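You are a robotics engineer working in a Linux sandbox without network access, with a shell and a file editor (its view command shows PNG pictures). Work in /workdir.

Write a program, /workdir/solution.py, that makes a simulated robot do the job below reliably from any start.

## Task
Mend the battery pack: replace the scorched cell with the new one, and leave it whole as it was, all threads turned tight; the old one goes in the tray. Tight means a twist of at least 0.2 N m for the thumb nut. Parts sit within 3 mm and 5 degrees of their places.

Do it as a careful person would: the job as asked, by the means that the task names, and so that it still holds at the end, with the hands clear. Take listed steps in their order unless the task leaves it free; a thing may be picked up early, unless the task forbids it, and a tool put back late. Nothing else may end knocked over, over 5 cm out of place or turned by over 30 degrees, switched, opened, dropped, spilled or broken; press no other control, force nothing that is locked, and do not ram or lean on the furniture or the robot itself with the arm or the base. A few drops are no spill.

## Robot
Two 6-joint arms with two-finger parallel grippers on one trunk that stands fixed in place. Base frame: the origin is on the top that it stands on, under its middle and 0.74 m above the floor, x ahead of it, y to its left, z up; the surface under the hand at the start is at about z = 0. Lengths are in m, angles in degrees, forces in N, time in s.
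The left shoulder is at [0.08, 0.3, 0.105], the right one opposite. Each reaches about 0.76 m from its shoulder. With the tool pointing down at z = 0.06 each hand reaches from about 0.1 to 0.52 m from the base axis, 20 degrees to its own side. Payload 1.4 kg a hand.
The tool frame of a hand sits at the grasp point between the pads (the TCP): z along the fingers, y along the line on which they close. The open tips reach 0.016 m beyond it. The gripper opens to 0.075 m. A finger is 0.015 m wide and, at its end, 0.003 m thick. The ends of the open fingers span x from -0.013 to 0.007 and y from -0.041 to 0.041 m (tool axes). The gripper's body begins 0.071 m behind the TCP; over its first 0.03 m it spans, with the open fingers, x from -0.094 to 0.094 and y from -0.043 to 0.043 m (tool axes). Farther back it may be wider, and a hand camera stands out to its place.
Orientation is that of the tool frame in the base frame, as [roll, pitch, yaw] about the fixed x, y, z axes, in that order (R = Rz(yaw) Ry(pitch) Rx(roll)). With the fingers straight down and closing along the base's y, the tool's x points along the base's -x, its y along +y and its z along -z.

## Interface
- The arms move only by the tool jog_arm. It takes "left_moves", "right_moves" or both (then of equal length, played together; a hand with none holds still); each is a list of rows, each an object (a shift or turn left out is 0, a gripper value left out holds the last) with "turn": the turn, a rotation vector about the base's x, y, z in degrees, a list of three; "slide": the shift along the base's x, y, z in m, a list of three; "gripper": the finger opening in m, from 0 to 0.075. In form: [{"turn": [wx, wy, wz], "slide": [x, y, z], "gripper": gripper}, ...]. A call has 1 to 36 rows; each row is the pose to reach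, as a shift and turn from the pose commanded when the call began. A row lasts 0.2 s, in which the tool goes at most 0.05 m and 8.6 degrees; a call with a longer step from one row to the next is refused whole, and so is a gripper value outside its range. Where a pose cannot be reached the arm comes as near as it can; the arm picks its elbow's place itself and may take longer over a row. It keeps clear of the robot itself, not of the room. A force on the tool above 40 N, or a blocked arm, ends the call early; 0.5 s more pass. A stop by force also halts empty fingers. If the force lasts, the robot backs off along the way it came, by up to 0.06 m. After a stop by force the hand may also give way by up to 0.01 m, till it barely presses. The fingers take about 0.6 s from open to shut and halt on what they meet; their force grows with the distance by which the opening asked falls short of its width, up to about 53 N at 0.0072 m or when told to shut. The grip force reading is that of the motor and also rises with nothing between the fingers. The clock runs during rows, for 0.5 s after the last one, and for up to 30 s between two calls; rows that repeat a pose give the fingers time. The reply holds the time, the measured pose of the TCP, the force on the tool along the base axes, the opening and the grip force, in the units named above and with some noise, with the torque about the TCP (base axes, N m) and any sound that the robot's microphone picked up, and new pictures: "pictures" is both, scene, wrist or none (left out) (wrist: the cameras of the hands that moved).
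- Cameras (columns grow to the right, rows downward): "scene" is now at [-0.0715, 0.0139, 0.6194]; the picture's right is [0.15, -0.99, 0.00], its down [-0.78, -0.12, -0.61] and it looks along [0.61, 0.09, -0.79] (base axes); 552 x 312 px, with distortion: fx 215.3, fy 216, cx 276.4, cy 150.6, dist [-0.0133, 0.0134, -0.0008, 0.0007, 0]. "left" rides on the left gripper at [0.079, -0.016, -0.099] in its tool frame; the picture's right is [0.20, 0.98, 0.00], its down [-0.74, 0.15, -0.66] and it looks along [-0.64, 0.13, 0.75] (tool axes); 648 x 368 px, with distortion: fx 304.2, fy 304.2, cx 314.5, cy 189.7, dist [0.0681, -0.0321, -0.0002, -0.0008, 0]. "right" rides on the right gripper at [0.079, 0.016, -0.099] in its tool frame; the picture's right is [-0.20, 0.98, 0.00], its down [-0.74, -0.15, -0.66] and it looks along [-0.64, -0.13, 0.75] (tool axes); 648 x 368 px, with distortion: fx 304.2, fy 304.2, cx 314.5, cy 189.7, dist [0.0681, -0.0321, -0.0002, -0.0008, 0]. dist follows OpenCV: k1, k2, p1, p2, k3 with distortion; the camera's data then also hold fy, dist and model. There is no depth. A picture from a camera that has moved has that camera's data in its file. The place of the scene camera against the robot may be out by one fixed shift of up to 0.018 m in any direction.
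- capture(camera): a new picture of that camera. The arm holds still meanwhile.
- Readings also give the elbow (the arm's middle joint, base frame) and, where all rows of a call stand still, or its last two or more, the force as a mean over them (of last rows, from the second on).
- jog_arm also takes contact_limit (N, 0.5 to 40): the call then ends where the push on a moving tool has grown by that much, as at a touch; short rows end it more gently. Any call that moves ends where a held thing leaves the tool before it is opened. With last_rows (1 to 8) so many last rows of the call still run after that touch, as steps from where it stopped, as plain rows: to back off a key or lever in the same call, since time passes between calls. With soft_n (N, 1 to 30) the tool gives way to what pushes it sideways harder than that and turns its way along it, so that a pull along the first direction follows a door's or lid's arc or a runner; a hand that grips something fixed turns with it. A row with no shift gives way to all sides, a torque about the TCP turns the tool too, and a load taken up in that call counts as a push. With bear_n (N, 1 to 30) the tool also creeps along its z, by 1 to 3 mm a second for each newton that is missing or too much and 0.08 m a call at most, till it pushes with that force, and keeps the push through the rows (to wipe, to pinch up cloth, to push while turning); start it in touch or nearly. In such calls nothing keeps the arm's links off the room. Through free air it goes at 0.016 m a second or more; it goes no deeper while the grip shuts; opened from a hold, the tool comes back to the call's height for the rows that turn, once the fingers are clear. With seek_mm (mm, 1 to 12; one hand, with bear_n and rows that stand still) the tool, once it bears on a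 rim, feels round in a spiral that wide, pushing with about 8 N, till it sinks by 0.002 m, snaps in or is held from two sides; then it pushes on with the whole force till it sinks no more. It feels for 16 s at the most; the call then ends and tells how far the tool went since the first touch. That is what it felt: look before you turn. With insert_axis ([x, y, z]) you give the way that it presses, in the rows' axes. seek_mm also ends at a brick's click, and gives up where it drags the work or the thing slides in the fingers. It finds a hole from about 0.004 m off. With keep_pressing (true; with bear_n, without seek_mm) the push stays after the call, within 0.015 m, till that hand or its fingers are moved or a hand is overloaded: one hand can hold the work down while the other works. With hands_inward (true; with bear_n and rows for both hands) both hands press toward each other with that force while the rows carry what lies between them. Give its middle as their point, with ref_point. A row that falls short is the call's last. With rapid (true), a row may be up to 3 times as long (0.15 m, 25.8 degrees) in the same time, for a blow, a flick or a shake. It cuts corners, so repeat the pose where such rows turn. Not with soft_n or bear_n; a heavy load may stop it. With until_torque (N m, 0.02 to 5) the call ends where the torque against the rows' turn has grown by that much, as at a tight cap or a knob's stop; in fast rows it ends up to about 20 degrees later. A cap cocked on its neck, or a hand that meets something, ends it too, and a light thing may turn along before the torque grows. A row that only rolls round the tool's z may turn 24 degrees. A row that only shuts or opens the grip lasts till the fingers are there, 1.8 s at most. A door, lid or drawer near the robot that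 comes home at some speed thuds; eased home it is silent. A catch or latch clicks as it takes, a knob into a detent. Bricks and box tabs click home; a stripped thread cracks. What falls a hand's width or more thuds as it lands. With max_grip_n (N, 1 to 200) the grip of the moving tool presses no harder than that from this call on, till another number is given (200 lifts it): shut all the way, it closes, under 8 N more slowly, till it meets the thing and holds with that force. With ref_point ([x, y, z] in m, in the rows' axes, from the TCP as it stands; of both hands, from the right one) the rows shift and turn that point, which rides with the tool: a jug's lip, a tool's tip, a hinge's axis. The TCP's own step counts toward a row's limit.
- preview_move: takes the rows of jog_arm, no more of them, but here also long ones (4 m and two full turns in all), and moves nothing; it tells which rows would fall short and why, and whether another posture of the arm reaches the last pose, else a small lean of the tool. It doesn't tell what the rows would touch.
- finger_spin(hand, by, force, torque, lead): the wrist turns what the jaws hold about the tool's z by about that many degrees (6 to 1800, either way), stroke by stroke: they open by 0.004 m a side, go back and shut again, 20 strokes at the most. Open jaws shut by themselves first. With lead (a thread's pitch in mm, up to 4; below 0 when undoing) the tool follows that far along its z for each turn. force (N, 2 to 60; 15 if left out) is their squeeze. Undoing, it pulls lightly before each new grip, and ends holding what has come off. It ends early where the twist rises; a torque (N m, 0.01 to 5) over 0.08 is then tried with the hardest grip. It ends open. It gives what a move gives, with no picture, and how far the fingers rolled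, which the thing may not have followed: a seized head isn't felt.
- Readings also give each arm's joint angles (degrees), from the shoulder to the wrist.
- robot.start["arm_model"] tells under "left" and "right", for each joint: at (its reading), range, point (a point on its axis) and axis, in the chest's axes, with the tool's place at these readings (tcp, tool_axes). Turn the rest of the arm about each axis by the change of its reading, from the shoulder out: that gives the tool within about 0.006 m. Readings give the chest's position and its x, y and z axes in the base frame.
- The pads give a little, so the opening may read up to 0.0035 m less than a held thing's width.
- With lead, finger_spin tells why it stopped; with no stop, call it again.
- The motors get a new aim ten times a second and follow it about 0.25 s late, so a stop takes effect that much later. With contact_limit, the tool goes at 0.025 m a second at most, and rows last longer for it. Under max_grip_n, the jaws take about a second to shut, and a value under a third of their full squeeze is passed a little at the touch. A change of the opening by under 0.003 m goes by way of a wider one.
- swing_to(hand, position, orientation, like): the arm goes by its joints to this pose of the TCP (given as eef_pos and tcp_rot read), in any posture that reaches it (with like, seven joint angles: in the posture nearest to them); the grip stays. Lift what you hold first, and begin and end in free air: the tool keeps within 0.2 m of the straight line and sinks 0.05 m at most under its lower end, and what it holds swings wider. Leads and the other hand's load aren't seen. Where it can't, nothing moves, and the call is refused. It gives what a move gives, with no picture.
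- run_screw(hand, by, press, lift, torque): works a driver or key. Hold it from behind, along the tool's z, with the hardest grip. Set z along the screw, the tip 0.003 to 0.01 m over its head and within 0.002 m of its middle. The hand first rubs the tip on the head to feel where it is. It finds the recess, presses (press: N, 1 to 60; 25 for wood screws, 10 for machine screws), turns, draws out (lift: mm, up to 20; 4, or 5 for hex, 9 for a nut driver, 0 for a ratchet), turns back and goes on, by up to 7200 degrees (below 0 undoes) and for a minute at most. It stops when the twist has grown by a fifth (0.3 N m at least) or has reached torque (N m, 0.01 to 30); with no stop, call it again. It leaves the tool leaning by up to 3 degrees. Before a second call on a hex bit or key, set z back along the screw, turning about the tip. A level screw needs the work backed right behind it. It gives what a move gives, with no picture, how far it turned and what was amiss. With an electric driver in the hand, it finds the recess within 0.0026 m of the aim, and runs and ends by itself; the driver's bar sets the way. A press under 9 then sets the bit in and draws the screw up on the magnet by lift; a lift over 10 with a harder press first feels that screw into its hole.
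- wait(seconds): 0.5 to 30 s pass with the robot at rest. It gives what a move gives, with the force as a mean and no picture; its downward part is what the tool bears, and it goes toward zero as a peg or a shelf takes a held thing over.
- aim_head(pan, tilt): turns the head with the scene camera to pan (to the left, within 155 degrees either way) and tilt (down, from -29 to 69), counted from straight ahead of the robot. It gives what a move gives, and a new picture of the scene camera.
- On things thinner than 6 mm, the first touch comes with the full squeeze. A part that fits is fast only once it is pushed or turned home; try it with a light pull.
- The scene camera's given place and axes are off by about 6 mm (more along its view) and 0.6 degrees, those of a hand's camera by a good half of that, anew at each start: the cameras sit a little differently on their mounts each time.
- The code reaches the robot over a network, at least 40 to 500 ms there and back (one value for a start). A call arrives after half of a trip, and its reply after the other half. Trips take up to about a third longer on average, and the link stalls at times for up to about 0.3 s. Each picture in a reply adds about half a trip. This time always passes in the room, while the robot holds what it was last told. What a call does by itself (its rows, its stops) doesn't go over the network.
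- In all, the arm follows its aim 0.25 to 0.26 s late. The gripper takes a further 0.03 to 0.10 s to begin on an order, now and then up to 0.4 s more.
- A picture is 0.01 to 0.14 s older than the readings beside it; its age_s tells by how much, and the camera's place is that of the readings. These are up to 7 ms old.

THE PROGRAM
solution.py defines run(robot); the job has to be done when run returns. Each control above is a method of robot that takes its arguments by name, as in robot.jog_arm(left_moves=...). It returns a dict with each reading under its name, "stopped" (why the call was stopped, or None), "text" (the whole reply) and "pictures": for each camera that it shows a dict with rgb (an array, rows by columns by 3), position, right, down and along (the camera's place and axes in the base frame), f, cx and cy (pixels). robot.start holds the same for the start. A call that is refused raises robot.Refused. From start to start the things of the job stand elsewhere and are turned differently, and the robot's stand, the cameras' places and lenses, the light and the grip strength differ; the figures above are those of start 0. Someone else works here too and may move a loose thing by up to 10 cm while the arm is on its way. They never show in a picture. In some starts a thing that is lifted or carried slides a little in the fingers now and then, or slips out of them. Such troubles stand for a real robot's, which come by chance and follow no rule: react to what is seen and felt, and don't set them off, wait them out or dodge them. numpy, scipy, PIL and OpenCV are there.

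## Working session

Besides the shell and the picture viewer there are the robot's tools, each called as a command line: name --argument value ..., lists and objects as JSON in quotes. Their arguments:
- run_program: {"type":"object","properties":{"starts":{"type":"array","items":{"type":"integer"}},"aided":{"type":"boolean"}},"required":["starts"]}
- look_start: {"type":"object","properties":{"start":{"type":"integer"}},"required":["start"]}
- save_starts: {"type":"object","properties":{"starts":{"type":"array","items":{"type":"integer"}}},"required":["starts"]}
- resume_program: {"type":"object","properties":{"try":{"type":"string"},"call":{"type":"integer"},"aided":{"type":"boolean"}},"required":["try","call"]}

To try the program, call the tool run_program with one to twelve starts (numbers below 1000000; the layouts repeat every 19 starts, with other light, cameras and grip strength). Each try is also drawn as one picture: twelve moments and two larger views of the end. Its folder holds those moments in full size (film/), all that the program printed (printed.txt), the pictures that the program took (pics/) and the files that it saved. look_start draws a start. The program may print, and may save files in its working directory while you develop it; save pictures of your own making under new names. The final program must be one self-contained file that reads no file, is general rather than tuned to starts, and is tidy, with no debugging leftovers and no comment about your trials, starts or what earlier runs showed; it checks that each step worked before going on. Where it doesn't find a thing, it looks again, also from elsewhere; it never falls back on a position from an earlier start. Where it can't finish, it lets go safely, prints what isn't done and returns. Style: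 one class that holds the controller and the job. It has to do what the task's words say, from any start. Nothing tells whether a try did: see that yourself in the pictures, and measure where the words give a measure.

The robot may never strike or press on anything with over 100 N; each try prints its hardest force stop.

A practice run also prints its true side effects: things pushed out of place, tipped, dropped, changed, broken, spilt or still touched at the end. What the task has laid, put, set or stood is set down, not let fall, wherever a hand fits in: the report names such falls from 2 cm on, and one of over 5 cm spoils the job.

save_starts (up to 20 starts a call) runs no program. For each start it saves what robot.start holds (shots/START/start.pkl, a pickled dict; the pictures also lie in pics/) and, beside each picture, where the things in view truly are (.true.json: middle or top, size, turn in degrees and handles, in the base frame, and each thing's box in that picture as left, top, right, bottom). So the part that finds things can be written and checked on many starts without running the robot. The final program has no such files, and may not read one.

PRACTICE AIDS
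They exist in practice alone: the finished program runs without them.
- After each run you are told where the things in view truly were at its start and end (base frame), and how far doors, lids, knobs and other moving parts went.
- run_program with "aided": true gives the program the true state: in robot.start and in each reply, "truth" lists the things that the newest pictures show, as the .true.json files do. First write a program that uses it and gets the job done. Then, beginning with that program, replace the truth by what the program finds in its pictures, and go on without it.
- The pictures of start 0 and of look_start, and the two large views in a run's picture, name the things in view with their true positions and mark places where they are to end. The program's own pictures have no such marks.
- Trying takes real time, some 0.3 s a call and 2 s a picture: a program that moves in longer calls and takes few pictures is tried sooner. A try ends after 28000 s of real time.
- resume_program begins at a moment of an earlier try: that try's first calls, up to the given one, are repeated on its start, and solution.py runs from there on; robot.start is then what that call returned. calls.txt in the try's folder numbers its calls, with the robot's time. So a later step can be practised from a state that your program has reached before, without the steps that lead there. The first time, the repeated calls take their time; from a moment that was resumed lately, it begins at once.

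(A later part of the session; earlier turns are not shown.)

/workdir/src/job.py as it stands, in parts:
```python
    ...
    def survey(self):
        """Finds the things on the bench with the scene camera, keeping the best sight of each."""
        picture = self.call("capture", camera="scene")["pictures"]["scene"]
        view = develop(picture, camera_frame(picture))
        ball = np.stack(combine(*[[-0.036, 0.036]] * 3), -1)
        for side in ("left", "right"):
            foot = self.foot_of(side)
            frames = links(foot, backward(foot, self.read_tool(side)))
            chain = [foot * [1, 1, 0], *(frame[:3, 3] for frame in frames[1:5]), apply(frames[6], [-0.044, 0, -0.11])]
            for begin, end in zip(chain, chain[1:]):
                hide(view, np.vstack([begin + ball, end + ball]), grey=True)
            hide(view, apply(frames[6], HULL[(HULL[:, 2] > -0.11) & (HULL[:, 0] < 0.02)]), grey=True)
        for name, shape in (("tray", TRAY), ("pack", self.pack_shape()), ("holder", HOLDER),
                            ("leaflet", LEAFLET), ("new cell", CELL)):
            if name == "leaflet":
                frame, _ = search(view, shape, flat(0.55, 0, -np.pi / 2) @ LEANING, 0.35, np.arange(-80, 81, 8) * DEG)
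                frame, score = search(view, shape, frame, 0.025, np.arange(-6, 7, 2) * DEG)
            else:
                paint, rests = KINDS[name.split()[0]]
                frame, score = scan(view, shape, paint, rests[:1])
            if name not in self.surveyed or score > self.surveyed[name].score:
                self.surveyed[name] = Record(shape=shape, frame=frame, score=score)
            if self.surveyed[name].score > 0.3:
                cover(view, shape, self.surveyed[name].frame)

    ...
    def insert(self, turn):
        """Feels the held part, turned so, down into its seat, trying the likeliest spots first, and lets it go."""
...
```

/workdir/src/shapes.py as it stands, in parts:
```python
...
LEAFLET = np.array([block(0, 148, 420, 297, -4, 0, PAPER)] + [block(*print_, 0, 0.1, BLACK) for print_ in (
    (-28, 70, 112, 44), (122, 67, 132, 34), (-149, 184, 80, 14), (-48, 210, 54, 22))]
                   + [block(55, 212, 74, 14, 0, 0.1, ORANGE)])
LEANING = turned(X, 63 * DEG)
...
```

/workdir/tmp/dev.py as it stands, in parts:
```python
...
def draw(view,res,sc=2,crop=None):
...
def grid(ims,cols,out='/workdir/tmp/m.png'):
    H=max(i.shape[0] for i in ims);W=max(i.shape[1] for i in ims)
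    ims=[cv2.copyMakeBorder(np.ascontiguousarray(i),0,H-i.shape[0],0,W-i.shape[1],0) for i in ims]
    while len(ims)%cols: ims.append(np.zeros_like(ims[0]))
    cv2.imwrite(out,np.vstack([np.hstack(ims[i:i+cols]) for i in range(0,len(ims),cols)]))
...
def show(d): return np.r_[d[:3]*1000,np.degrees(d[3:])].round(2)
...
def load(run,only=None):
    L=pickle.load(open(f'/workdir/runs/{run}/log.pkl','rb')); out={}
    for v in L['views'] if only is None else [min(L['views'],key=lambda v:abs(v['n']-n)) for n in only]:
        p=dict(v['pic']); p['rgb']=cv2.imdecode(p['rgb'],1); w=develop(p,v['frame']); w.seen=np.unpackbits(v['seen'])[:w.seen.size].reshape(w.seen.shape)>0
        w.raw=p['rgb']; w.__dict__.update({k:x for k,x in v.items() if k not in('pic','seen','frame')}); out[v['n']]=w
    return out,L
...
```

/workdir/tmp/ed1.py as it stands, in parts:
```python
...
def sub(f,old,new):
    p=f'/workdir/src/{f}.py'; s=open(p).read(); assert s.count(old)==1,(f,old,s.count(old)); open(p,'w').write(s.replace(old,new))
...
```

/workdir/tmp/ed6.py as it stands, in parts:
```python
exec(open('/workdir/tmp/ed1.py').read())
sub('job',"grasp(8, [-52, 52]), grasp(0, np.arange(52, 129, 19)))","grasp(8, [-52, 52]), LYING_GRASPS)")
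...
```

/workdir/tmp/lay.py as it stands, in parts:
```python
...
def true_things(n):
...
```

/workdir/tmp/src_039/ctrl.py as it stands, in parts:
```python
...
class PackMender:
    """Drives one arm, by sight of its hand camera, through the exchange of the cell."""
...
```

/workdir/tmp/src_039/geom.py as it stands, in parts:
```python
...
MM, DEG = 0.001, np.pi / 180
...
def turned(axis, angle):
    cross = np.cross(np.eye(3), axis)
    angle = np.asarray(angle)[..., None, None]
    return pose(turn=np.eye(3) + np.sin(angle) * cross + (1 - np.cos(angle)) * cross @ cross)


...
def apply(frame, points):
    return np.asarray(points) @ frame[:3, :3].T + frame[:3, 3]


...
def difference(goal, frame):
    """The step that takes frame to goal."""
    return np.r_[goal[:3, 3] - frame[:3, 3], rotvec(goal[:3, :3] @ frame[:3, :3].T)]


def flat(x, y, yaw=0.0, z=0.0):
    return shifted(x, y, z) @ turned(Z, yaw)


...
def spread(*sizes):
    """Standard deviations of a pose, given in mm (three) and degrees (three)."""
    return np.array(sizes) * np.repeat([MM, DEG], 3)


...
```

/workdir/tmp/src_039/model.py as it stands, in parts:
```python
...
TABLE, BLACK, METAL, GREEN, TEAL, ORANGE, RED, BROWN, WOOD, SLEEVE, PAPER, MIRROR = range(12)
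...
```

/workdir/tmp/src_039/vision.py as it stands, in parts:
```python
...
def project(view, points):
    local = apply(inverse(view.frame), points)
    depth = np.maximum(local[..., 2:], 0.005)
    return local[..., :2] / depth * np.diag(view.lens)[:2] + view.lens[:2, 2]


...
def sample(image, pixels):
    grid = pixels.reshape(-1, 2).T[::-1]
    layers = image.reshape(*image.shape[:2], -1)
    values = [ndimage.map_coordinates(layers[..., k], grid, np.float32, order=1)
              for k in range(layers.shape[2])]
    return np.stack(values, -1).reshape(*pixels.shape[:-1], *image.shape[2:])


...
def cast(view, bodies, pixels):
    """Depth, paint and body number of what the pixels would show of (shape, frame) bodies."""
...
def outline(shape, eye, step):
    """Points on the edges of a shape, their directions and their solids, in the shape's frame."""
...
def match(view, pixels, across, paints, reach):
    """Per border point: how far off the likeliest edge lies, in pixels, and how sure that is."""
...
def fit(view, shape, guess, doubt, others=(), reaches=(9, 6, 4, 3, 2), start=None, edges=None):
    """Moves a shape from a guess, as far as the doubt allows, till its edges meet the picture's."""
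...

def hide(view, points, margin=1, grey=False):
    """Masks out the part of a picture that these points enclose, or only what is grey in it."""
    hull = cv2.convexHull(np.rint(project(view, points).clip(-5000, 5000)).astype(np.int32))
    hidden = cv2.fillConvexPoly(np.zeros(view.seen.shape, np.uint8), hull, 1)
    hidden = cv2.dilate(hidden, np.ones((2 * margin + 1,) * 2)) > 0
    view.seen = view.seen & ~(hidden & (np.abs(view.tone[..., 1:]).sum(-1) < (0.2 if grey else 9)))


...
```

```bash
cd /workdir && ls shots | tr '\n' ' '; ls runs | sed 's/_start.*//' | uniq -c | tail -15 | tr '\n' ' '; cat tmp/st.py; cat tmp/fake.py | head -70; cat tmp/ed1.py | head -20
```

```text
0 1 10 11 12 13 14 15 16 17 18 19 2 20 200 201 202 203 204 205 206 207 208 209 21 210 211 212 213 214 215 216 217 218 219 22 220 221 222 223 224 225 226 227 228 229 23 230 231 232 233 234 235 236 24 25 26 27 28 29 3 30 31 32 33 34 35 36 37 4 5 54 56 58 6 7 8 9       4 027       1 028       1 029       6 030       4 031       2 032       4 033       6 034      12 035       1 036       1 037       1 038      12 039       1 040      12 041 import pickle,sys,time
exec(''.join(open(f'/workdir/src/{f}.py').read() for f in ('geom','kin','model','shapes','vision','ctrl','job')))
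np.set_printoptions(precision=2,suppress=True,linewidth=170)
def state(run,mark='end'):
    L=pickle.load(open(f'/workdir/runs/{run}/log.pkl','rb')); s=PackMender.__new__(PackMender); s.__dict__.update(pickle.loads(L['marks'][mark]))
    s.reply={}
    for n,c,k,r in L['log']:
        if n<=s.n: s.reply.update(r)
    return s
def why(s,name,grasps):
    thing=s.things[name]; spins=ALL_ROUND if thing.shape[:,7].all() else ALL_ROUND[:1]
    tools=(thing.frame@spins[:,None]@grasps).reshape(-1,4,4); tools=tools[(abs(tools[:,2,1])<0.14)&(tools[:,2,2]<0)]
    for t in tools:
        rooms={k:s.room(t[None],HULL,[n for n in s.obstacles() if n!=k])[0] for k in s.obstacles() if k!=name}; k=min(rooms,key=rooms.get)
        print('  lean %3.0f'%np.degrees(np.arcsin(t[2,0])),'slack %5.1f %5.1f'%(slack(s.joints_for(t)),slack(s.joints_for(raised(t,0.04)))),np.degrees(s.joints_for(t)).round(),k,'%.0f'%(rooms[k]*1000),'rate %.3f'%s.rate(t[None],[name],0.04)[0])
# kinematic stand-in: perfect arm, perfect sight; reports the least room on the way
import pickle,sys,json,glob,copy,numpy as np,time
sys.path.insert(0,'/workdir/tmp')
G={}; exec(open('/workdir/solution.py').read(),G); globals().update({k:v for k,v in G.items() if k[:2]!='__'})
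from map import things
exec('def true_things'+open('/workdir/tmp/lay.py').read().split('def true_things')[1].split('if __name__')[0])
class R:
    class Refused(Exception): pass
    def __init__(s,n):
        s.start=pickle.load(open(f'/workdir/shots/{n}/start.pkl','rb')); s.r=dict(s.start); s.width=0.024
    def jog_arm(s,**k):
        for h in('left','right'):
            if h+'_moves' in k:
                m=k[h+'_moves']; assert len(m)<=36
                s.r[h+'_eef_pos']=(np.array(s.r[h+'_eef_pos'])+m[-1]['slide']).tolist()
                s.r[h+'_tcp_rot']=(Rotation.from_rotvec(m[-1]['turn'],degrees=True)*Rotation.from_euler('xyz',s.r[h+'_tcp_rot'],degrees=True)).as_euler('xyz',degrees=True).tolist()
                for r in m:
                    if 'gripper' in r: s.r[h+'_finger_gap']=r['gripper'] or s.width
                s.r['time_s']+=0.2*len(m)+0.7
        s.r['stopped']='torque' if k.get('until_torque',0)>0.1 else None; s.r['text']=''; return dict(s.r)
    def capture(s,**k): s.r['stopped']=None; s.r['text']=''; return dict(s.r)
    def wait(s,**k): return s.capture()
n=int(sys.argv[1]); T=true_things(n); D=Dev; D.fake=1
ok=lambda f: Record(support=1.0,count=999,frame=f)
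D.fit_pack=lambda s,v,*a,**k: ok(s.pack); D.save=lambda s:None; D.register=lambda s,*a:None; D.inspect=lambda s,v:None
D.look=lambda s,**k:None; D.sight=lambda s,*a,**k:True; D.scorched_slot=lambda s,v:3
def survey(s): s.surveyed={k:Record(shape=sh,frame=F,score=1) for k,(sh,F) in T.items()}
D.survey=survey; D.refine=lambda s,n:None; D.came_off=lambda s:True
def hold(s,name,shape,frame):
    s.robot.width=2*bounds(shape)[0,3]-0.001; PackMender.hold(s,name,shape,frame); s.robot.width=0.0245
D.hold=hold
def wp(s,*a):
    f=sys._getframe(1)
    if f.f_code.co_name=='wrench' and f.f_locals['now']>=8+12*(f.f_locals['pieces']>1):
        x=POSTS[f.f_locals['post']]*MM; s.pack=s.pack@shifted(x)@turned(Z,-20*DEG)@shifted(-x)
    return True
D.check_pack=lambda s:s.seek_pack(); D.watch_pack=wp; D.nuts=lambda s,t:None
orig=D.call
def call(s,control,**k):
    if control=='jog_arm' and s.side:
        t0=s.read_tool(s.side); rows=[np.zeros(6)]+[np.r_[r['slide'],np.radians(r['turn'])] for r in k[s.side+'_moves']]
        K=[nudged(t0,r) for r in rows]
        tools=np.array([nudged(a,difference(b,a)*u) for a,b in zip(K,K[1:]) for u in(.33,.67,1)])
        obs={n:(t.shape,t.frame) for n,t in s.things.items()}; obs['pack']=(s.pack_shape(),s.pack); o=s.obstacles(); obs.update({k:o[k] for k in("stand","idle hand","wall")})
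        fr=links(s.foot,backward(s.foot,tools)); P=np.array([f[:,:3,3] for f in fr[2:5]]); arm=np.concatenate([P[0]+(P[1]-P[0])*u for u in np.linspace(0,1,8)]+[P[2]])
        out=[]
        for n,(sh,F) in obs.items():
            for what,cloud,lim in (('hand',scatter(tools,HULL),0.004 if n in('pack','lid','new cell','old cell','nut 0','nut 1') else 0.011),('held',scatter(tools@s.held.frame,outline(s.held.shape,Z,0.01)[0]) if s.held else None,0.004),('arm',arm,0.05)):
                if cloud is None or (what=='arm' and n=='stand'): continue
                d=distance(sh,apply(inverse(F),cloud)).min()
                if d<lim and (len(rows)>3) and (n not in ('pack','lid','new cell','old cell','nut 0','nut 1') and not (n=='tray' and what=='held' and 'old' in s.held.name) or sys._getframe(3).f_code.co_name=='travel'): out.append('%s-%s %.0f'%(what,n,d*1000))
        if out: print('CLOSE #%d'%(s.n+1),s.side,sys._getframe(3).f_code.co_name,out)
    return orig(s,control,**k)
D.call=call
run(R(n))
import re
def sub(f,old,new):
    p=f'/workdir/src/{f}.py'; s=open(p).read(); assert s.count(old)==1,(f,old,s.count(old)); open(p,'w').write(s.replace(old,new))
def method(f,name,new):
    p=f'/workdir/src/{f}.py'; s=open(p).read()
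    m=re.search(r'^    def %s\(.*?(?=^    def |^    # ---|\Z)'%name,s,re.S|re.M); assert m,name
    open(p,'w').write(s[:m.start()]+(new.strip('\n')+'\n\n' if new else '')+s[m.end():])
```

```bash
cd /workdir && sed -n 1,30p tmp/lay.py; cat > tmp/sv.py <<'E'
# survey check on saved starts
import pickle,sys,time,json
sys.path.insert(0,'/workdir/tmp')
exec(''.join(open(f'/workdir/src/{f}.py').read() for f in ('geom','kin','model','shapes','vision','ctrl','job')))
from map import things
exec('def true_things'+open('/workdir/tmp/lay.py').read().split('def true_things')[1].split('if __name__')[0])
class R:
    class Refused(Exception): pass
    def __init__(s,n): s.start=pickle.load(open(f'/workdir/shots/{n}/start.pkl','rb'))
    def capture(s,**k): return s.start
if __name__=='__main__':
  for n in map(int,sys.argv[1:]):
    s=PackMender(R(n)); t0=time.time(); s.survey(); T=true_things(n%19); o='%d(%d)'%(n,n%19)
    for k,t in s.surveyed.items():
        if k not in T: o+=' %s none %.2f'%(k,t.score); continue
        d=difference(t.frame,T[k][1]); a=d[5]/DEG
        if k!='leaflet' and k!='pack': a=(a+90)%180-90
        o+=' | %s %.2f %d %d%s'%(k[:4],t.score,np.hypot(*d[:2])*1000,a*(k!='new cell'),' <<<' if np.hypot(*d[:2])>0.04 or abs(a)>12 and k!='new cell' else '')
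    print(o,'%.0fs'%(time.time()-t0),flush=True)
E
ls shots | sort -n | OMP_NUM_THREADS=1 xargs -P2 -n10 python3 tmp/sv.py > tmp/sv0.txt 2>&1; grep -c . tmp/sv0.txt; grep '<<<' tmp/sv0.txt | sort -n; head -3 tmp/sv0.txt
```

```text
exec(open('/workdir/tmp/dev.py').read())
from map import things
S=420
def px(p): return (int(250-p[1]*S),int(370-p[0]*S))
def poly(im,shape,F,col):
    b=bounds(shape)[0]; P=apply(F,np.array([[b[0]+i*b[2],b[1]+j*b[3],0] for i,j in((1,1),(1,-1),(-1,-1),(-1,1))]))
    cv2.polylines(im,[np.array([px(p) for p in P])],True,col,1)
def true_things(n):
    out={}
    for t in things(n):
        if 'centre' not in t: continue
        fr=lambda z=0: flat(*t['centre'][:2],t['yaw']*DEG,z)
        if t['name']=='pack base': out['pack']=(BASE,fr())
        if t['name']=='tray': out['tray']=(TRAY,fr())
        if t['name']=='cell holder': out['holder']=(HOLDER,fr())
        if t['name']=='leaflet': out['leaflet']=(LEAFLET,fr()@shifted(y=-0.0965)@LEANING)
        if t['name']=='cell' and t['centre'][2]<0.035: out['new cell']=(CELL,fr(0.0325))
    return out
if __name__=='__main__':
    ims=[]
    for n in range(19):
        im=np.full((400,500,3),235,np.uint8); T=true_things(n); s=pickle.load(open(f'shots/{n}/start.pkl','rb'))
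        for y in (0.3,-0.3):
            for r in (0.05,0.2,0.39): cv2.circle(im,px((0.06,y)),int(r*S),(190,190,190),1)
        for k,(sh,F) in T.items(): poly(im,sh,F,{'pack':(0,0,0),'tray':(0,0,220),'holder':(60,160,200),'leaflet':(120,120,120),'new cell':(200,160,0)}[k])
        cv2.circle(im,px(apply(T['pack'][1],[-0.09,0,0])),4,(0,0,255),-1)
        for h in('left','right'): cv2.circle(im,px(s[h+'_eef_pos']),5,(0,160,0),1)
        cv2.putText(im,str(n),(5,20),0,0.7,(0,0,0),2); cv2.rectangle(im,(0,0),(499,399),(0,0,0),1); ims.append(im)
        f=np.array([0.06,0.3 if n in(0,1,5,8,12,18) else -0.3]); r=lambda p: np.linalg.norm(p[:2]-f)
        P=T['pack'][1]; print(n,'nuts r %.2f %.2f'%tuple(r(apply(P,[x,0,0])) for x in(-.082,.082)),' '.join('%s %.2f'%(k,r(T[k][1][:3,3])) for k in('tray','new cell') if k in T))
78
0(0) | tray 0.92 7 0 | pack 0.54 6 0 | hold 0.63 54 8 <<< | leaf 0.57 6 0 | new  0.48 9 0 5s
20(1) | tray 0.73 37 21 <<< | pack 0.55 20 0 | hold 0.69 23 2 | leaf 0.68 19 -2 | new  0.57 25 0 5s
56(18) | tray 0.92 5 6 | pack 0.55 8 1 | hold 0.74 14 2 | leaf 0.65 230 87 <<< | new  0.61 7 0 5s
58(1) | tray 0.78 15 6 | pack 0.53 14 -2 | hold 0.63 36 -18 <<< | leaf 0.71 16 0 | new  0.62 17 0 5s
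209(0) | tray 0.94 22 3 | pack 0.65 21 0 | hold 0.67 61 15 <<< | leaf 0.69 21 1 | new  0.58 18 0 4s
211(2) | tray 0.91 13 -15 <<< | pack 0.61 10 0 | hold 0.85 12 -3 | leaf 0.65 15 4 | new  0.51 8 0 5s
0(0) | tray 0.92 7 0 | pack 0.54 6 0 | hold 0.63 54 8 <<< | leaf 0.57 6 0 | new  0.48 9 0 5s
10(10) | tray 0.91 6 -1 | pack 0.58 6 -1 | hold 0.84 33 -3 | leaf 0.65 2 0 | new  0.55 7 0 6s
1(1) | tray 0.82 14 12 | pack 0.56 11 0 | hold 0.77 7 0 | leaf 0.72 9 0 | new  0.63 14 0 5s
```

```bash
cd /workdir && cat > tmp/sv2.py <<'E'
exec(open('/workdir/tmp/sv.py').read().split("if __name__=='__main__'")[0])
exec('def draw'+open('/workdir/tmp/dev.py').read().split('def draw')[1].split('def bundle')[0])
S0=search; got={}
def search(view,shape,*a,**k):
    if shape is LEAFLET and 'v' not in got: got['v']=Record(**view.__dict__)
    return S0(view,shape,*a,**k)
ims=[]
for n in map(int,sys.argv[1:]):
    got.clear(); s=PackMender(R(n)); s.survey(); v=got['v']; T=true_things(n%19)['leaflet'][1]
    good,sc=S0(v,LEAFLET,T,0.025,np.arange(-6,7,2)*DEG); F=s.surveyed['leaflet'].frame
    fits=[fit(v,LEAFLET,f,spread(10,10,3,2,2,3)) for f in (good,F)]
    print(n,'true %.2f'%sc,'found %.2f'%s.surveyed['leaflet'].score,[(round(f.support,2),f.count) for f in fits])
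    im=draw(v,[],2)[::-1,::-1].copy()
    for f,c in((good,(0,255,0)),(F,(0,0,255))):
        for p in project(v,apply(f,outline(LEAFLET,Z,0.004)[0])): cv2.circle(im,(int(p[0]*2),int(p[1]*2)),1,c,-1)
    ims.append(im)
grid(ims,1)
E
python3 tmp/sv2.py 56 54
```

```text
56 true 0.60 found 0.65 [(np.float64(0.74), np.int64(115)), (np.float64(0.35), np.int64(24))]
54 true 0.44 found 0.49 [(np.float64(0.69), np.int64(37)), (np.float64(0.6), np.int64(32))]
```

View /workdir/tmp/m.png

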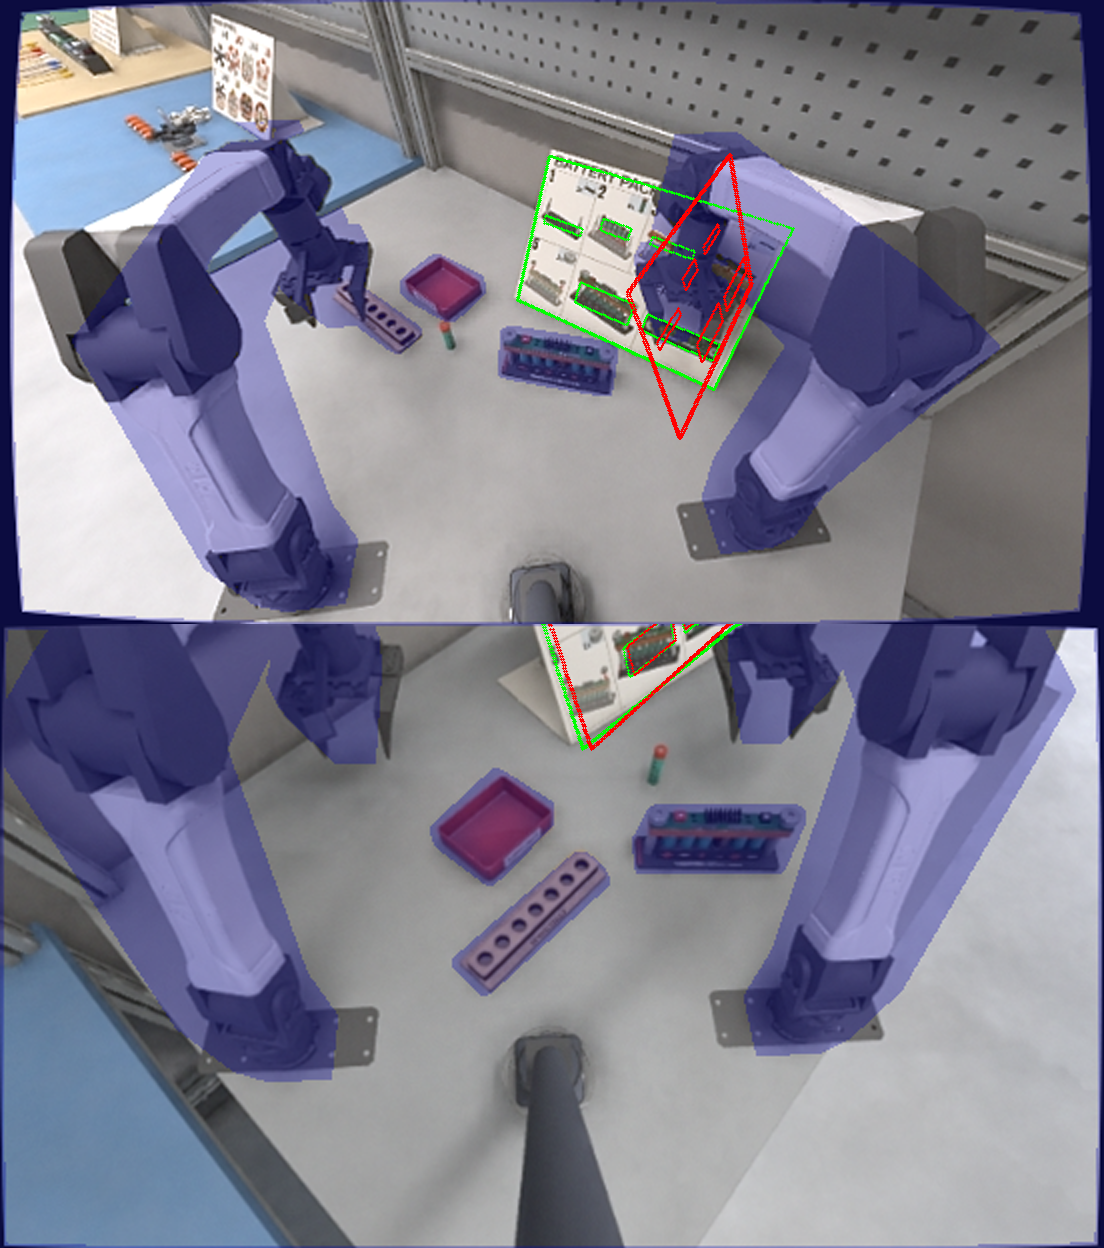

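```bash
cd /workdir && cat > tmp/ed7.py <<'E'
exec(open('/workdir/tmp/ed1.py').read())
sub('job','''                frame, _ = search(view, shape, flat(0.55, 0, -np.pi / 2) @ LEANING, 0.35, np.arange(-80, 81, 8) * DEG)
                frame, score = search(view, shape, frame, 0.025, np.arange(-6, 7, 2) * DEG)
''','''                frame, score = scan_leaflet(view)
''')
sub('vision','''def hide(view''','''def scan_leaflet(view):
    """Of the leaflet's best matches in each heading, the one whose edges also fit, with a score for both."""
    ahead, matches = flat(0.55, 0, -np.pi / 2) @ LEANING, []
    rough = [search(view, LEAFLET, ahead, 0.35, [turn]) for turn in np.arange(-80, 81, 8) * DEG]
    for frame, _ in sorted(rough, key=lambda match: -match[1])[:8]:
        frame, score = search(view, LEAFLET, frame, 0.025, np.arange(-6, 7, 2) * DEG)
        matches.append((frame, score + 0.002 * fit(view, LEAFLET, frame, spread(10, 10, 3, 2, 2, 3)).count))
    return max(matches, key=lambda match: match[1])


def hide(view''')
E
python3 tmp/ed7.py; ls shots | sort -n | OMP_NUM_THREADS=1 xargs -P2 -n10 python3 tmp/sv.py > tmp/sv1.txt 2>&1; grep -c . tmp/sv1.txt; grep '<<<' tmp/sv1.txt | sort -n; sed 's/.*leaf //; s/ |.*//' tmp/sv1.txt | sort -k2 -n | tail -5;  sed 's/.*leaf //; s/ |.*//' tmp/sv1.txt | sort -k1 -n | head -3
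```

```text
78
0(0) | tray 0.92 7 0 | pack 0.54 6 0 | hold 0.63 54 8 <<< | leaf 0.88 6 0 | new  0.48 9 0 7s
20(1) | tray 0.73 37 21 <<< | pack 0.55 20 0 | hold 0.69 23 2 | leaf 1.00 19 -2 | new  0.57 25 0 4s
58(1) | tray 0.78 15 6 | pack 0.53 14 -2 | hold 0.63 36 -18 <<< | leaf 1.03 16 0 | new  0.62 17 0 5s
209(0) | tray 0.94 22 3 | pack 0.65 21 0 | hold 0.67 61 15 <<< | leaf 1.00 21 1 | new  0.58 18 0 4s
211(2) | tray 0.91 13 -15 <<< | pack 0.61 10 0 | hold 0.85 12 -3 | leaf 0.84 14 2 | new  0.51 8 0 5s
0.86 25 1
0.87 25 1
0.91 25 5
0.94 33 1
0.88 37 0
0.56 19 9
0.74 14 -3
0.80 21 0
```

```bash
cd /workdir && cat > tmp/dir.py <<'E'
exec(open('/workdir/tmp/dev.py').read())
V,L=load('041_start58',[4,7,9]); ims=[]
for n,v in V.items():
    shape=np.vstack(list(v.fitted.values()))
    a=fit(v,shape,v.pack,spread(12,12,8,5,5,5)); b=fit(v,shape,a.frame@turned(Z,np.pi),spread(12,12,8,5,5,5))
    print(n,a.support,a.count,b.support,b.count,show(difference(b.frame,a.frame@turned(Z,np.pi))))
    ims+=[draw(v,[a],1),draw(v,[b],1)]
grid(ims,2)
E
python3 tmp/dir.py
```

```text
4 0.7076761303890642 673 0.7267818574514039 673 [-0.76 -0.18  0.98 -0.36  0.02 -0.19]
7 0.6308823529411764 429 0.8433179723502304 549 [-0.21 -0.21  0.15 -0.17  0.13 -0.03]
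9 0.786628733997155 553 0.9126984126984127 690 [ 0.01 -0.03 -0.09  0.01 -0.04 -0.01]
```

View /workdir/tmp/m.png

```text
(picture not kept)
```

```bash
cd /workdir && cat > tmp/dir2.py <<'E'
exec(open('/workdir/tmp/dev.py').read())
import glob,os
def redness(view,shape,frame):
    pixels=np.argwhere(view.seen[::2,::2])[:,::-1]*2.0
    _,paint,_=cast(view,[(shape,frame)],pixels)
    t=sample(view.tone,pixels[paint==RED]); return (t[:,1]>0.5).mean() if len(t) else 0,len(t)
for run in sys.argv[1:]:
    L=pickle.load(open(f'runs/{run}/log.pkl','rb')); ns=[v['n'] for v in L['views']]
    off=[v['n'] for v in L['views'] if 'lid' not in v['fitted'] and v['held'] is None]
    V,L=load(run,ns[1:4]+off[:1]+ns[-1:]); o=run
    for n,v in V.items():
        shape=np.vstack(list(v.fitted.values()))
        a=max((fit(v,shape,v.pack@turned(Z,t),spread(12,12,8,5,5,5),start=search(v,shape,v.pack@turned(Z,t),0.04,np.arange(-2,3)*5*DEG)[0]) for t in (0,)),key=lambda f:f.support)
        b=fit(v,shape,a.frame@turned(Z,np.pi),spread(12,12,8,5,5,5))
        o+=' | %.2f/%.2f red %.2f(%d)/%.2f(%d)'%(a.support,b.support,*redness(v,shape,a.frame),*redness(v,shape,b.frame))
    print(o,flush=True)
E
ls runs | grep -E '^(035|041)' | OMP_NUM_THREADS=1 xargs -P2 -n12 python3 tmp/dir2.py
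```

```text
041_start50 | 0.92/0.76 red 0.92(200)/0.00(77) | 0.91/0.80 red 0.88(133)/0.00(163) | 0.89/0.70 red 0.90(106)/0.00(61) | 0.96/0.57 red 0.92(480)/0.01(769) | 0.89/0.75 red 0.91(180)/0.00(110)
035_start38 | 0.90/0.79 red 0.89(119)/0.00(49) | 0.89/0.77 red 0.80(86)/0.00(157) | 0.92/0.80 red 0.83(115)/0.00(65) | 0.84/0.49 red 0.67(624)/0.03(735) | 0.90/0.78 red 0.91(165)/0.00(77)
041_start51 | 0.88/0.75 red 0.93(179)/0.00(105) | 0.87/0.74 red 0.76(71)/0.00(154) | 0.88/0.68 red 0.93(84)/0.00(52) | 0.89/0.56 red 0.83(465)/0.01(705) | 0.87/0.70 red 0.93(194)/0.01(126)
035_start39 | 0.88/0.74 red 0.86(138)/0.00(164) | 0.82/0.61 red 0.82(105)/0.00(203) | 0.91/0.76 red 0.89(187)/0.00(81) | 0.86/0.50 red 0.64(649)/0.03(763) | 0.84/0.70 red 0.87(152)/0.00(163)
035_start40 | 0.86/0.69 red 0.83(64)/0.00(183) | 0.81/0.61 red 0.72(68)/0.00(127) | 0.87/0.77 red 0.86(66)/0.00(111) | 0.94/0.49 red 0.86(588)/0.00(698) | 0.82/0.68 red 0.79(67)/0.00(167)
041_start52 | 0.88/0.72 red 0.89(221)/0.00(103) | 0.90/0.83 red 0.94(68)/0.00(98) | 0.91/0.75 red 0.85(111)/0.00(57) | 0.89/0.53 red 0.84(483)/0.02(691) | 0.89/0.73 red 0.88(190)/0.00(101)
035_start41 | 0.90/0.73 red 0.91(172)/0.00(75) | 0.89/0.83 red 0.94(51)/0.00(106) | 0.93/0.76 red 0.90(92)/0.00(53) | 0.91/0.50 red 0.88(492)/0.00(699) | 0.91/0.75 red 0.88(175)/0.00(102)
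041_start53 | 0.86/0.72 red 0.90(210)/0.00(118) | 0.89/0.73 red 0.84(134)/0.00(200) | 0.73/0.49 red 0.84(213)/0.00(112) | 0.93/0.50 red 0.85(514)/0.01(806) | 0.88/0.70 red 0.94(177)/0.00(121)
035_start42 | 0.84/0.73 red 0.87(128)/0.00(70) | 0.87/0.74 red 0.90(90)/0.00(100) | 0.87/0.69 red 0.90(172)/0.00(73) | 0.82/0.73 red 0.66(107)/0.00(191)
041_start54 | 0.88/0.75 red 0.97(40)/0.00(172) | 0.91/0.67 red 0.91(81)/0.00(180) | 0.90/0.80 red 0.88(135)/0.00(84) | 0.93/0.48 red 0.89(572)/0.02(700) | 0.89/0.76 red 0.91(77)/0.00(168)
035_start43 | 0.86/0.68 red 0.89(136)/0.00(115) | 0.88/0.70 red 0.79(87)/0.00(168) | 0.88/0.76 red 0.88(166)/0.00(77) | 0.89/0.57 red 0.87(564)/0.01(696) | 0.89/0.72 red 1.00(98)/0.00(96)
041_start55 | 0.93/0.77 red 0.81(78)/0.00(180) | 0.82/0.67 red 0.72(69)/0.00(139) | 0.89/0.78 red 0.79(72)/0.00(142) | 0.91/0.51 red 0.88(643)/0.01(798) | 0.93/0.78 red 0.82(73)/0.00(164)
035_start44 | 0.92/0.75 red 0.93(178)/0.00(81) | 0.89/0.77 red 0.79(91)/0.00(142) | 0.92/0.69 red 0.87(92)/0.00(53) | 0.91/0.55 red 0.86(469)/0.04(671) | 0.92/0.76 red 0.94(159)/0.00(80)
041_start56 | 0.89/0.81 red 0.86(149)/0.00(52) | 0.87/0.79 red 0.87(202)/0.00(69) | 0.90/0.81 red 0.82(50)/0.00(38)
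035_start45 | 0.87/0.75 red 0.89(159)/0.00(167) | 0.87/0.72 red 0.79(73)/0.00(196) | 0.88/0.77 red 0.88(171)/0.00(73) | 0.93/0.50 red 0.83(570)/0.01(678) | 0.88/0.74 red 0.89(132)/0.00(149)
041_start57 | 0.91/0.80 red 0.88(126)/0.00(38) | 0.90/0.77 red 0.83(82)/0.00(177) | 0.93/0.82 red 0.87(120)/0.00(62) | 0.93/0.58 red 0.92(507)/0.00(742) | 0.91/0.80 red 0.90(181)/0.00(56)
035_start46 | 0.90/0.74 red 0.82(97)/0.00(115) | 0.93/0.75 red 0.78(83)/0.00(187) | 0.90/0.79 red 0.91(159)/0.00(65) | 0.94/0.59 red 0.91(459)/0.01(728) | 0.92/0.76 red 0.83(89)/0.00(118)
041_start58 | 0.87/0.73 red 0.86(154)/0.00(194) | 0.27/0.28 red 0.00(188)/0.79(103) | 0.79/0.91 red 0.00(76)/0.92(202) | 0.64/0.40 red 0.63(420)/0.00(497) | 0.53/0.31 red 0.73(900)/0.04(897)
035_start47 | 0.91/0.71 red 0.88(103)/0.00(50) | 0.89/0.77 red 0.88(179)/0.00(82) | 0.84/0.69 red 0.86(197)/0.00(81) | 0.95/0.54 red 0.89(495)/0.01(771) | 0.93/0.70 red 0.90(194)/0.00(77)
041_start59 | 0.88/0.75 red 0.82(77)/0.00(204) | 0.84/0.63 red 0.76(62)/0.00(133) | 0.91/0.79 red 0.86(85)/0.00(118) | 0.92/0.51 red 0.89(655)/0.00(797) | 0.86/0.74 red 0.81(73)/0.00(170)
035_start48 | 0.87/0.69 red 0.91(203)/0.00(126) | 0.86/0.73 red 0.85(74)/0.00(142) | 0.92/0.74 red 0.91(121)/0.00(55) | 0.90/0.49 red 0.89(464)/0.01(731) | 0.91/0.69 red 0.91(151)/0.00(112)
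041_start60 | 0.88/0.71 red 0.88(173)/0.00(103) | 0.89/0.81 red 0.94(65)/0.00(104) | 0.91/0.77 red 0.86(83)/0.00(51) | 0.90/0.48 red 0.86(489)/0.00(773) | 0.89/0.72 red 0.88(168)/0.00(103)
035_start49 | 0.89/0.76 red 0.89(158)/0.00(62) | 0.88/0.77 red 0.95(92)/0.00(101) | 0.90/0.74 red 0.89(197)/0.00(71) | 0.94/0.53 red 0.86(463)/0.01(739) | 0.93/0.42 red 0.88(523)/0.04(451)
041_start61 | 0.88/0.77 red 0.92(185)/0.00(68) | 0.87/0.74 red 0.89(97)/0.00(105) | 0.87/0.70 red 0.90(186)/0.00(73) | 0.94/0.51 red 0.89(463)/0.01(727) | 0.89/0.76 red 0.86(145)/0.00(72)
```

```bash
cd /workdir; grep -n "Trying\|!!" runs/041_start55/log.txt | cut -c1-260; grep -n "Trying" runs/041_start61/log.txt | cut -c1-200
```

```text
328:   !! 381 stopped in row 9 (right hand): the force on the tool passed its limit at 40 N (the readings are from after the stop); the commanded pose is now the measured one ['stops so far: 1, the hardest at 40 N', 'stopped in row 9 (right hand): the force on
330:Trying again: the hand was stopped at a nut (stopped in row 9 (right hand): the force on the tool passed its limit at 40 N (the readings are from after the stop); the commanded pose is now the measured one)
331:   !! 382 None ['stops so far: 1, the hardest at 40 N']
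333:   !! 383 None ['stops so far: 1, the hardest at 40 N']
335:   !! 384 None ['stops so far: 1, the hardest at 40 N']
338:   !! 386 None ['stops so far: 1, the hardest at 40 N']
340:   !! 387 None ['stops so far: 1, the hardest at 40 N']
342:   !! 388 None ['stops so far: 1, the hardest at 40 N']
344:   !! 389 None ['stops so far: 1, the hardest at 40 N']
346:   !! 390 None ['stops so far: 1, the hardest at 40 N']
348:   !! 391 None ['stops so far: 1, the hardest at 40 N']
350:   !! 392 None ['stops so far: 1, the hardest at 40 N']
352:   !! 393 None ['stops so far: 1, the hardest at 40 N']
354:   !! 394 None ['stops so far: 1, the hardest at 40 N']
357:   !! 396 None ['stops so far: 1, the hardest at 40 N']
360:   !! 398 None ['stops so far: 1, the hardest at 40 N']
362:   !! 399 None ['stops so far: 1, the hardest at 40 N']
364:   !! 400 None ['stops so far: 1, the hardest at 40 N']
366:   !! 401 stopped in row 9 (right hand): the force on the tool passed its limit at 40 N (the readings are from after the stop); the commanded pose is now the measured one ['stops so far: 2, the hardest at 40 N', 'stopped in row 9 (right hand): the force on
368:Trying again: the hand was stopped at a nut (stopped in row 9 (right hand): the force on the tool passed its limit at 40 N (the readings are from after the stop); the commanded pose is now the measured one)
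369:   !! 402 None ['stops so far: 2, the hardest at 40 N']
371:   !! 403 None ['stops so far: 2, the hardest at 40 N']
373:   !! 404 None ['stops so far: 2, the hardest at 40 N']
376:   !! 406 None ['stops so far: 2, the hardest at 40 N']
378:   !! 407 None ['stops so far: 2, the hardest at 40 N']
380:   !! 408 None ['stops so far: 2, the hardest at 40 N']
382:   !! 409 None ['stops so far: 2, the hardest at 40 N']
384:   !! 410 stopped in row 9 (right hand): the force on the tool passed its limit at 40 N (the readings are from after the stop); the commanded pose is now the measured one ['stops so far: 3, the hardest at 40 N', 'stopped in row 9 (right hand): the force on
386:Trying again: the hand was stopped at a nut (stopped in row 9 (right hand): the force on the tool passed its limit at 40 N (the readings are from after the stop); the commanded pose is now the measured one)
387:   !! 411 None ['stops so far: 3, the hardest at 40 N']
389:   !! 412 None ['stops so far: 3, the hardest at 40 N']
391:   !! 413 None ['stops so far: 3, the hardest at 40 N']
394:   !! 415 None ['stops so far: 3, the hardest at 40 N']
396:   !! 416 None ['stops so far: 3, the hardest at 40 N']
398:   !! 417 None ['stops so far: 3, the hardest at 40 N']
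400:   !! 418 None ['stops so far: 3, the hardest at 40 N']
402:   !! 419 None ['stops so far: 3, the hardest at 40 N']
403:   !! 420 None ['stops so far: 3, the hardest at 40 N']
406:   !! 422 None ['stops so far: 3, the hardest at 40 N']
409:   !! 424 None ['stops so far: 3, the hardest at 40 N']
412:   !! 426 None ['stops so far: 3, the hardest at 40 N']
415:   !! 428 None ['stops so far: 3, the hardest at 40 N']
416:   !! 429 None ['stops so far: 3, the hardest at 40 N']
417:   !! 430 None ['stops so far: 3, the hardest at 40 N']
419:   !! 431 None ['stops so far: 3, the hardest at 40 N']
422:   !! 432 None ['stops so far: 3, the hardest at 40 N']
425:   !! 434 None ['stops so far: 3, the hardest at 40 N']
428:   !! 436 None ['stops so far: 3, the hardest at 40 N']
430:   !! 437 None ['stops so far: 3, the hardest at 40 N']
432:   !! 438 None ['stops so far: 3, the hardest at 40 N']
434:   !! 439 None ['stops so far: 3, the hardest at 40 N']
435:   !! 440 None ['stops so far: 3, the hardest at 40 N']
438:   !! 442 None ['stops so far: 3, the hardest at 40 N']
439:   !! 443 None ['stops so far: 3, the hardest at 40 N']
440:   !! 444 None ['stops so far: 3, the hardest at 40 N']
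442:   !! 445 None ['stops so far: 3, the hardest at 40 N']
445:   !! 446 None ['stops so far: 3, the hardest at 40 N']
448:   !! 448 None ['stops so far: 3, the hardest at 40 N']
450:   !! 449 None ['stops so far: 3, the hardest at 40 N']
452:   !! 450 None ['stops so far: 3, the hardest at 40 N']
454:   !! 451 None ['stops so far: 3, the hardest at 40 N']
456:   !! 452 None ['stops so far: 3, the hardest at 40 N']
457:   !! 453 None ['stops so far: 3, the hardest at 40 N']
460:   !! 455 None ['stops so far: 3, the hardest at 40 N']
461:   !! 456 None ['stops so far: 3, the hardest at 40 N']
462:   !! 457 None ['stops so far: 3, the hardest at 40 N']
464:   !! 458 None ['stops so far: 3, the hardest at 40 N']
468:   !! 459 None ['stops so far: 3, the hardest at 40 N']
471:   !! 461 None ['stops so far: 3, the hardest at 40 N']
474:   !! 463 None ['stops so far: 3, the hardest at 40 N']
476:   !! 464 None ['stops so far: 3, the hardest at 40 N']
478:   !! 465 None ['stops so far: 3, the hardest at 40 N']
480:   !! 466 None ['stops so far: 3, the hardest at 40 N']
482:   !! 467 None ['stops so far: 3, the hardest at 40 N']
484:   !! 468 None ['stops so far: 3, the hardest at 40 N']
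486:   !! 469 None ['stops so far: 3, the hardest at 40 N']
488:   !! 470 None ['stops so far: 3, the hardest at 40 N']
492:   !! 472 None ['stops so far: 3, the hardest at 40 N']
334:Trying again: the pack can't be made out from the nut
```

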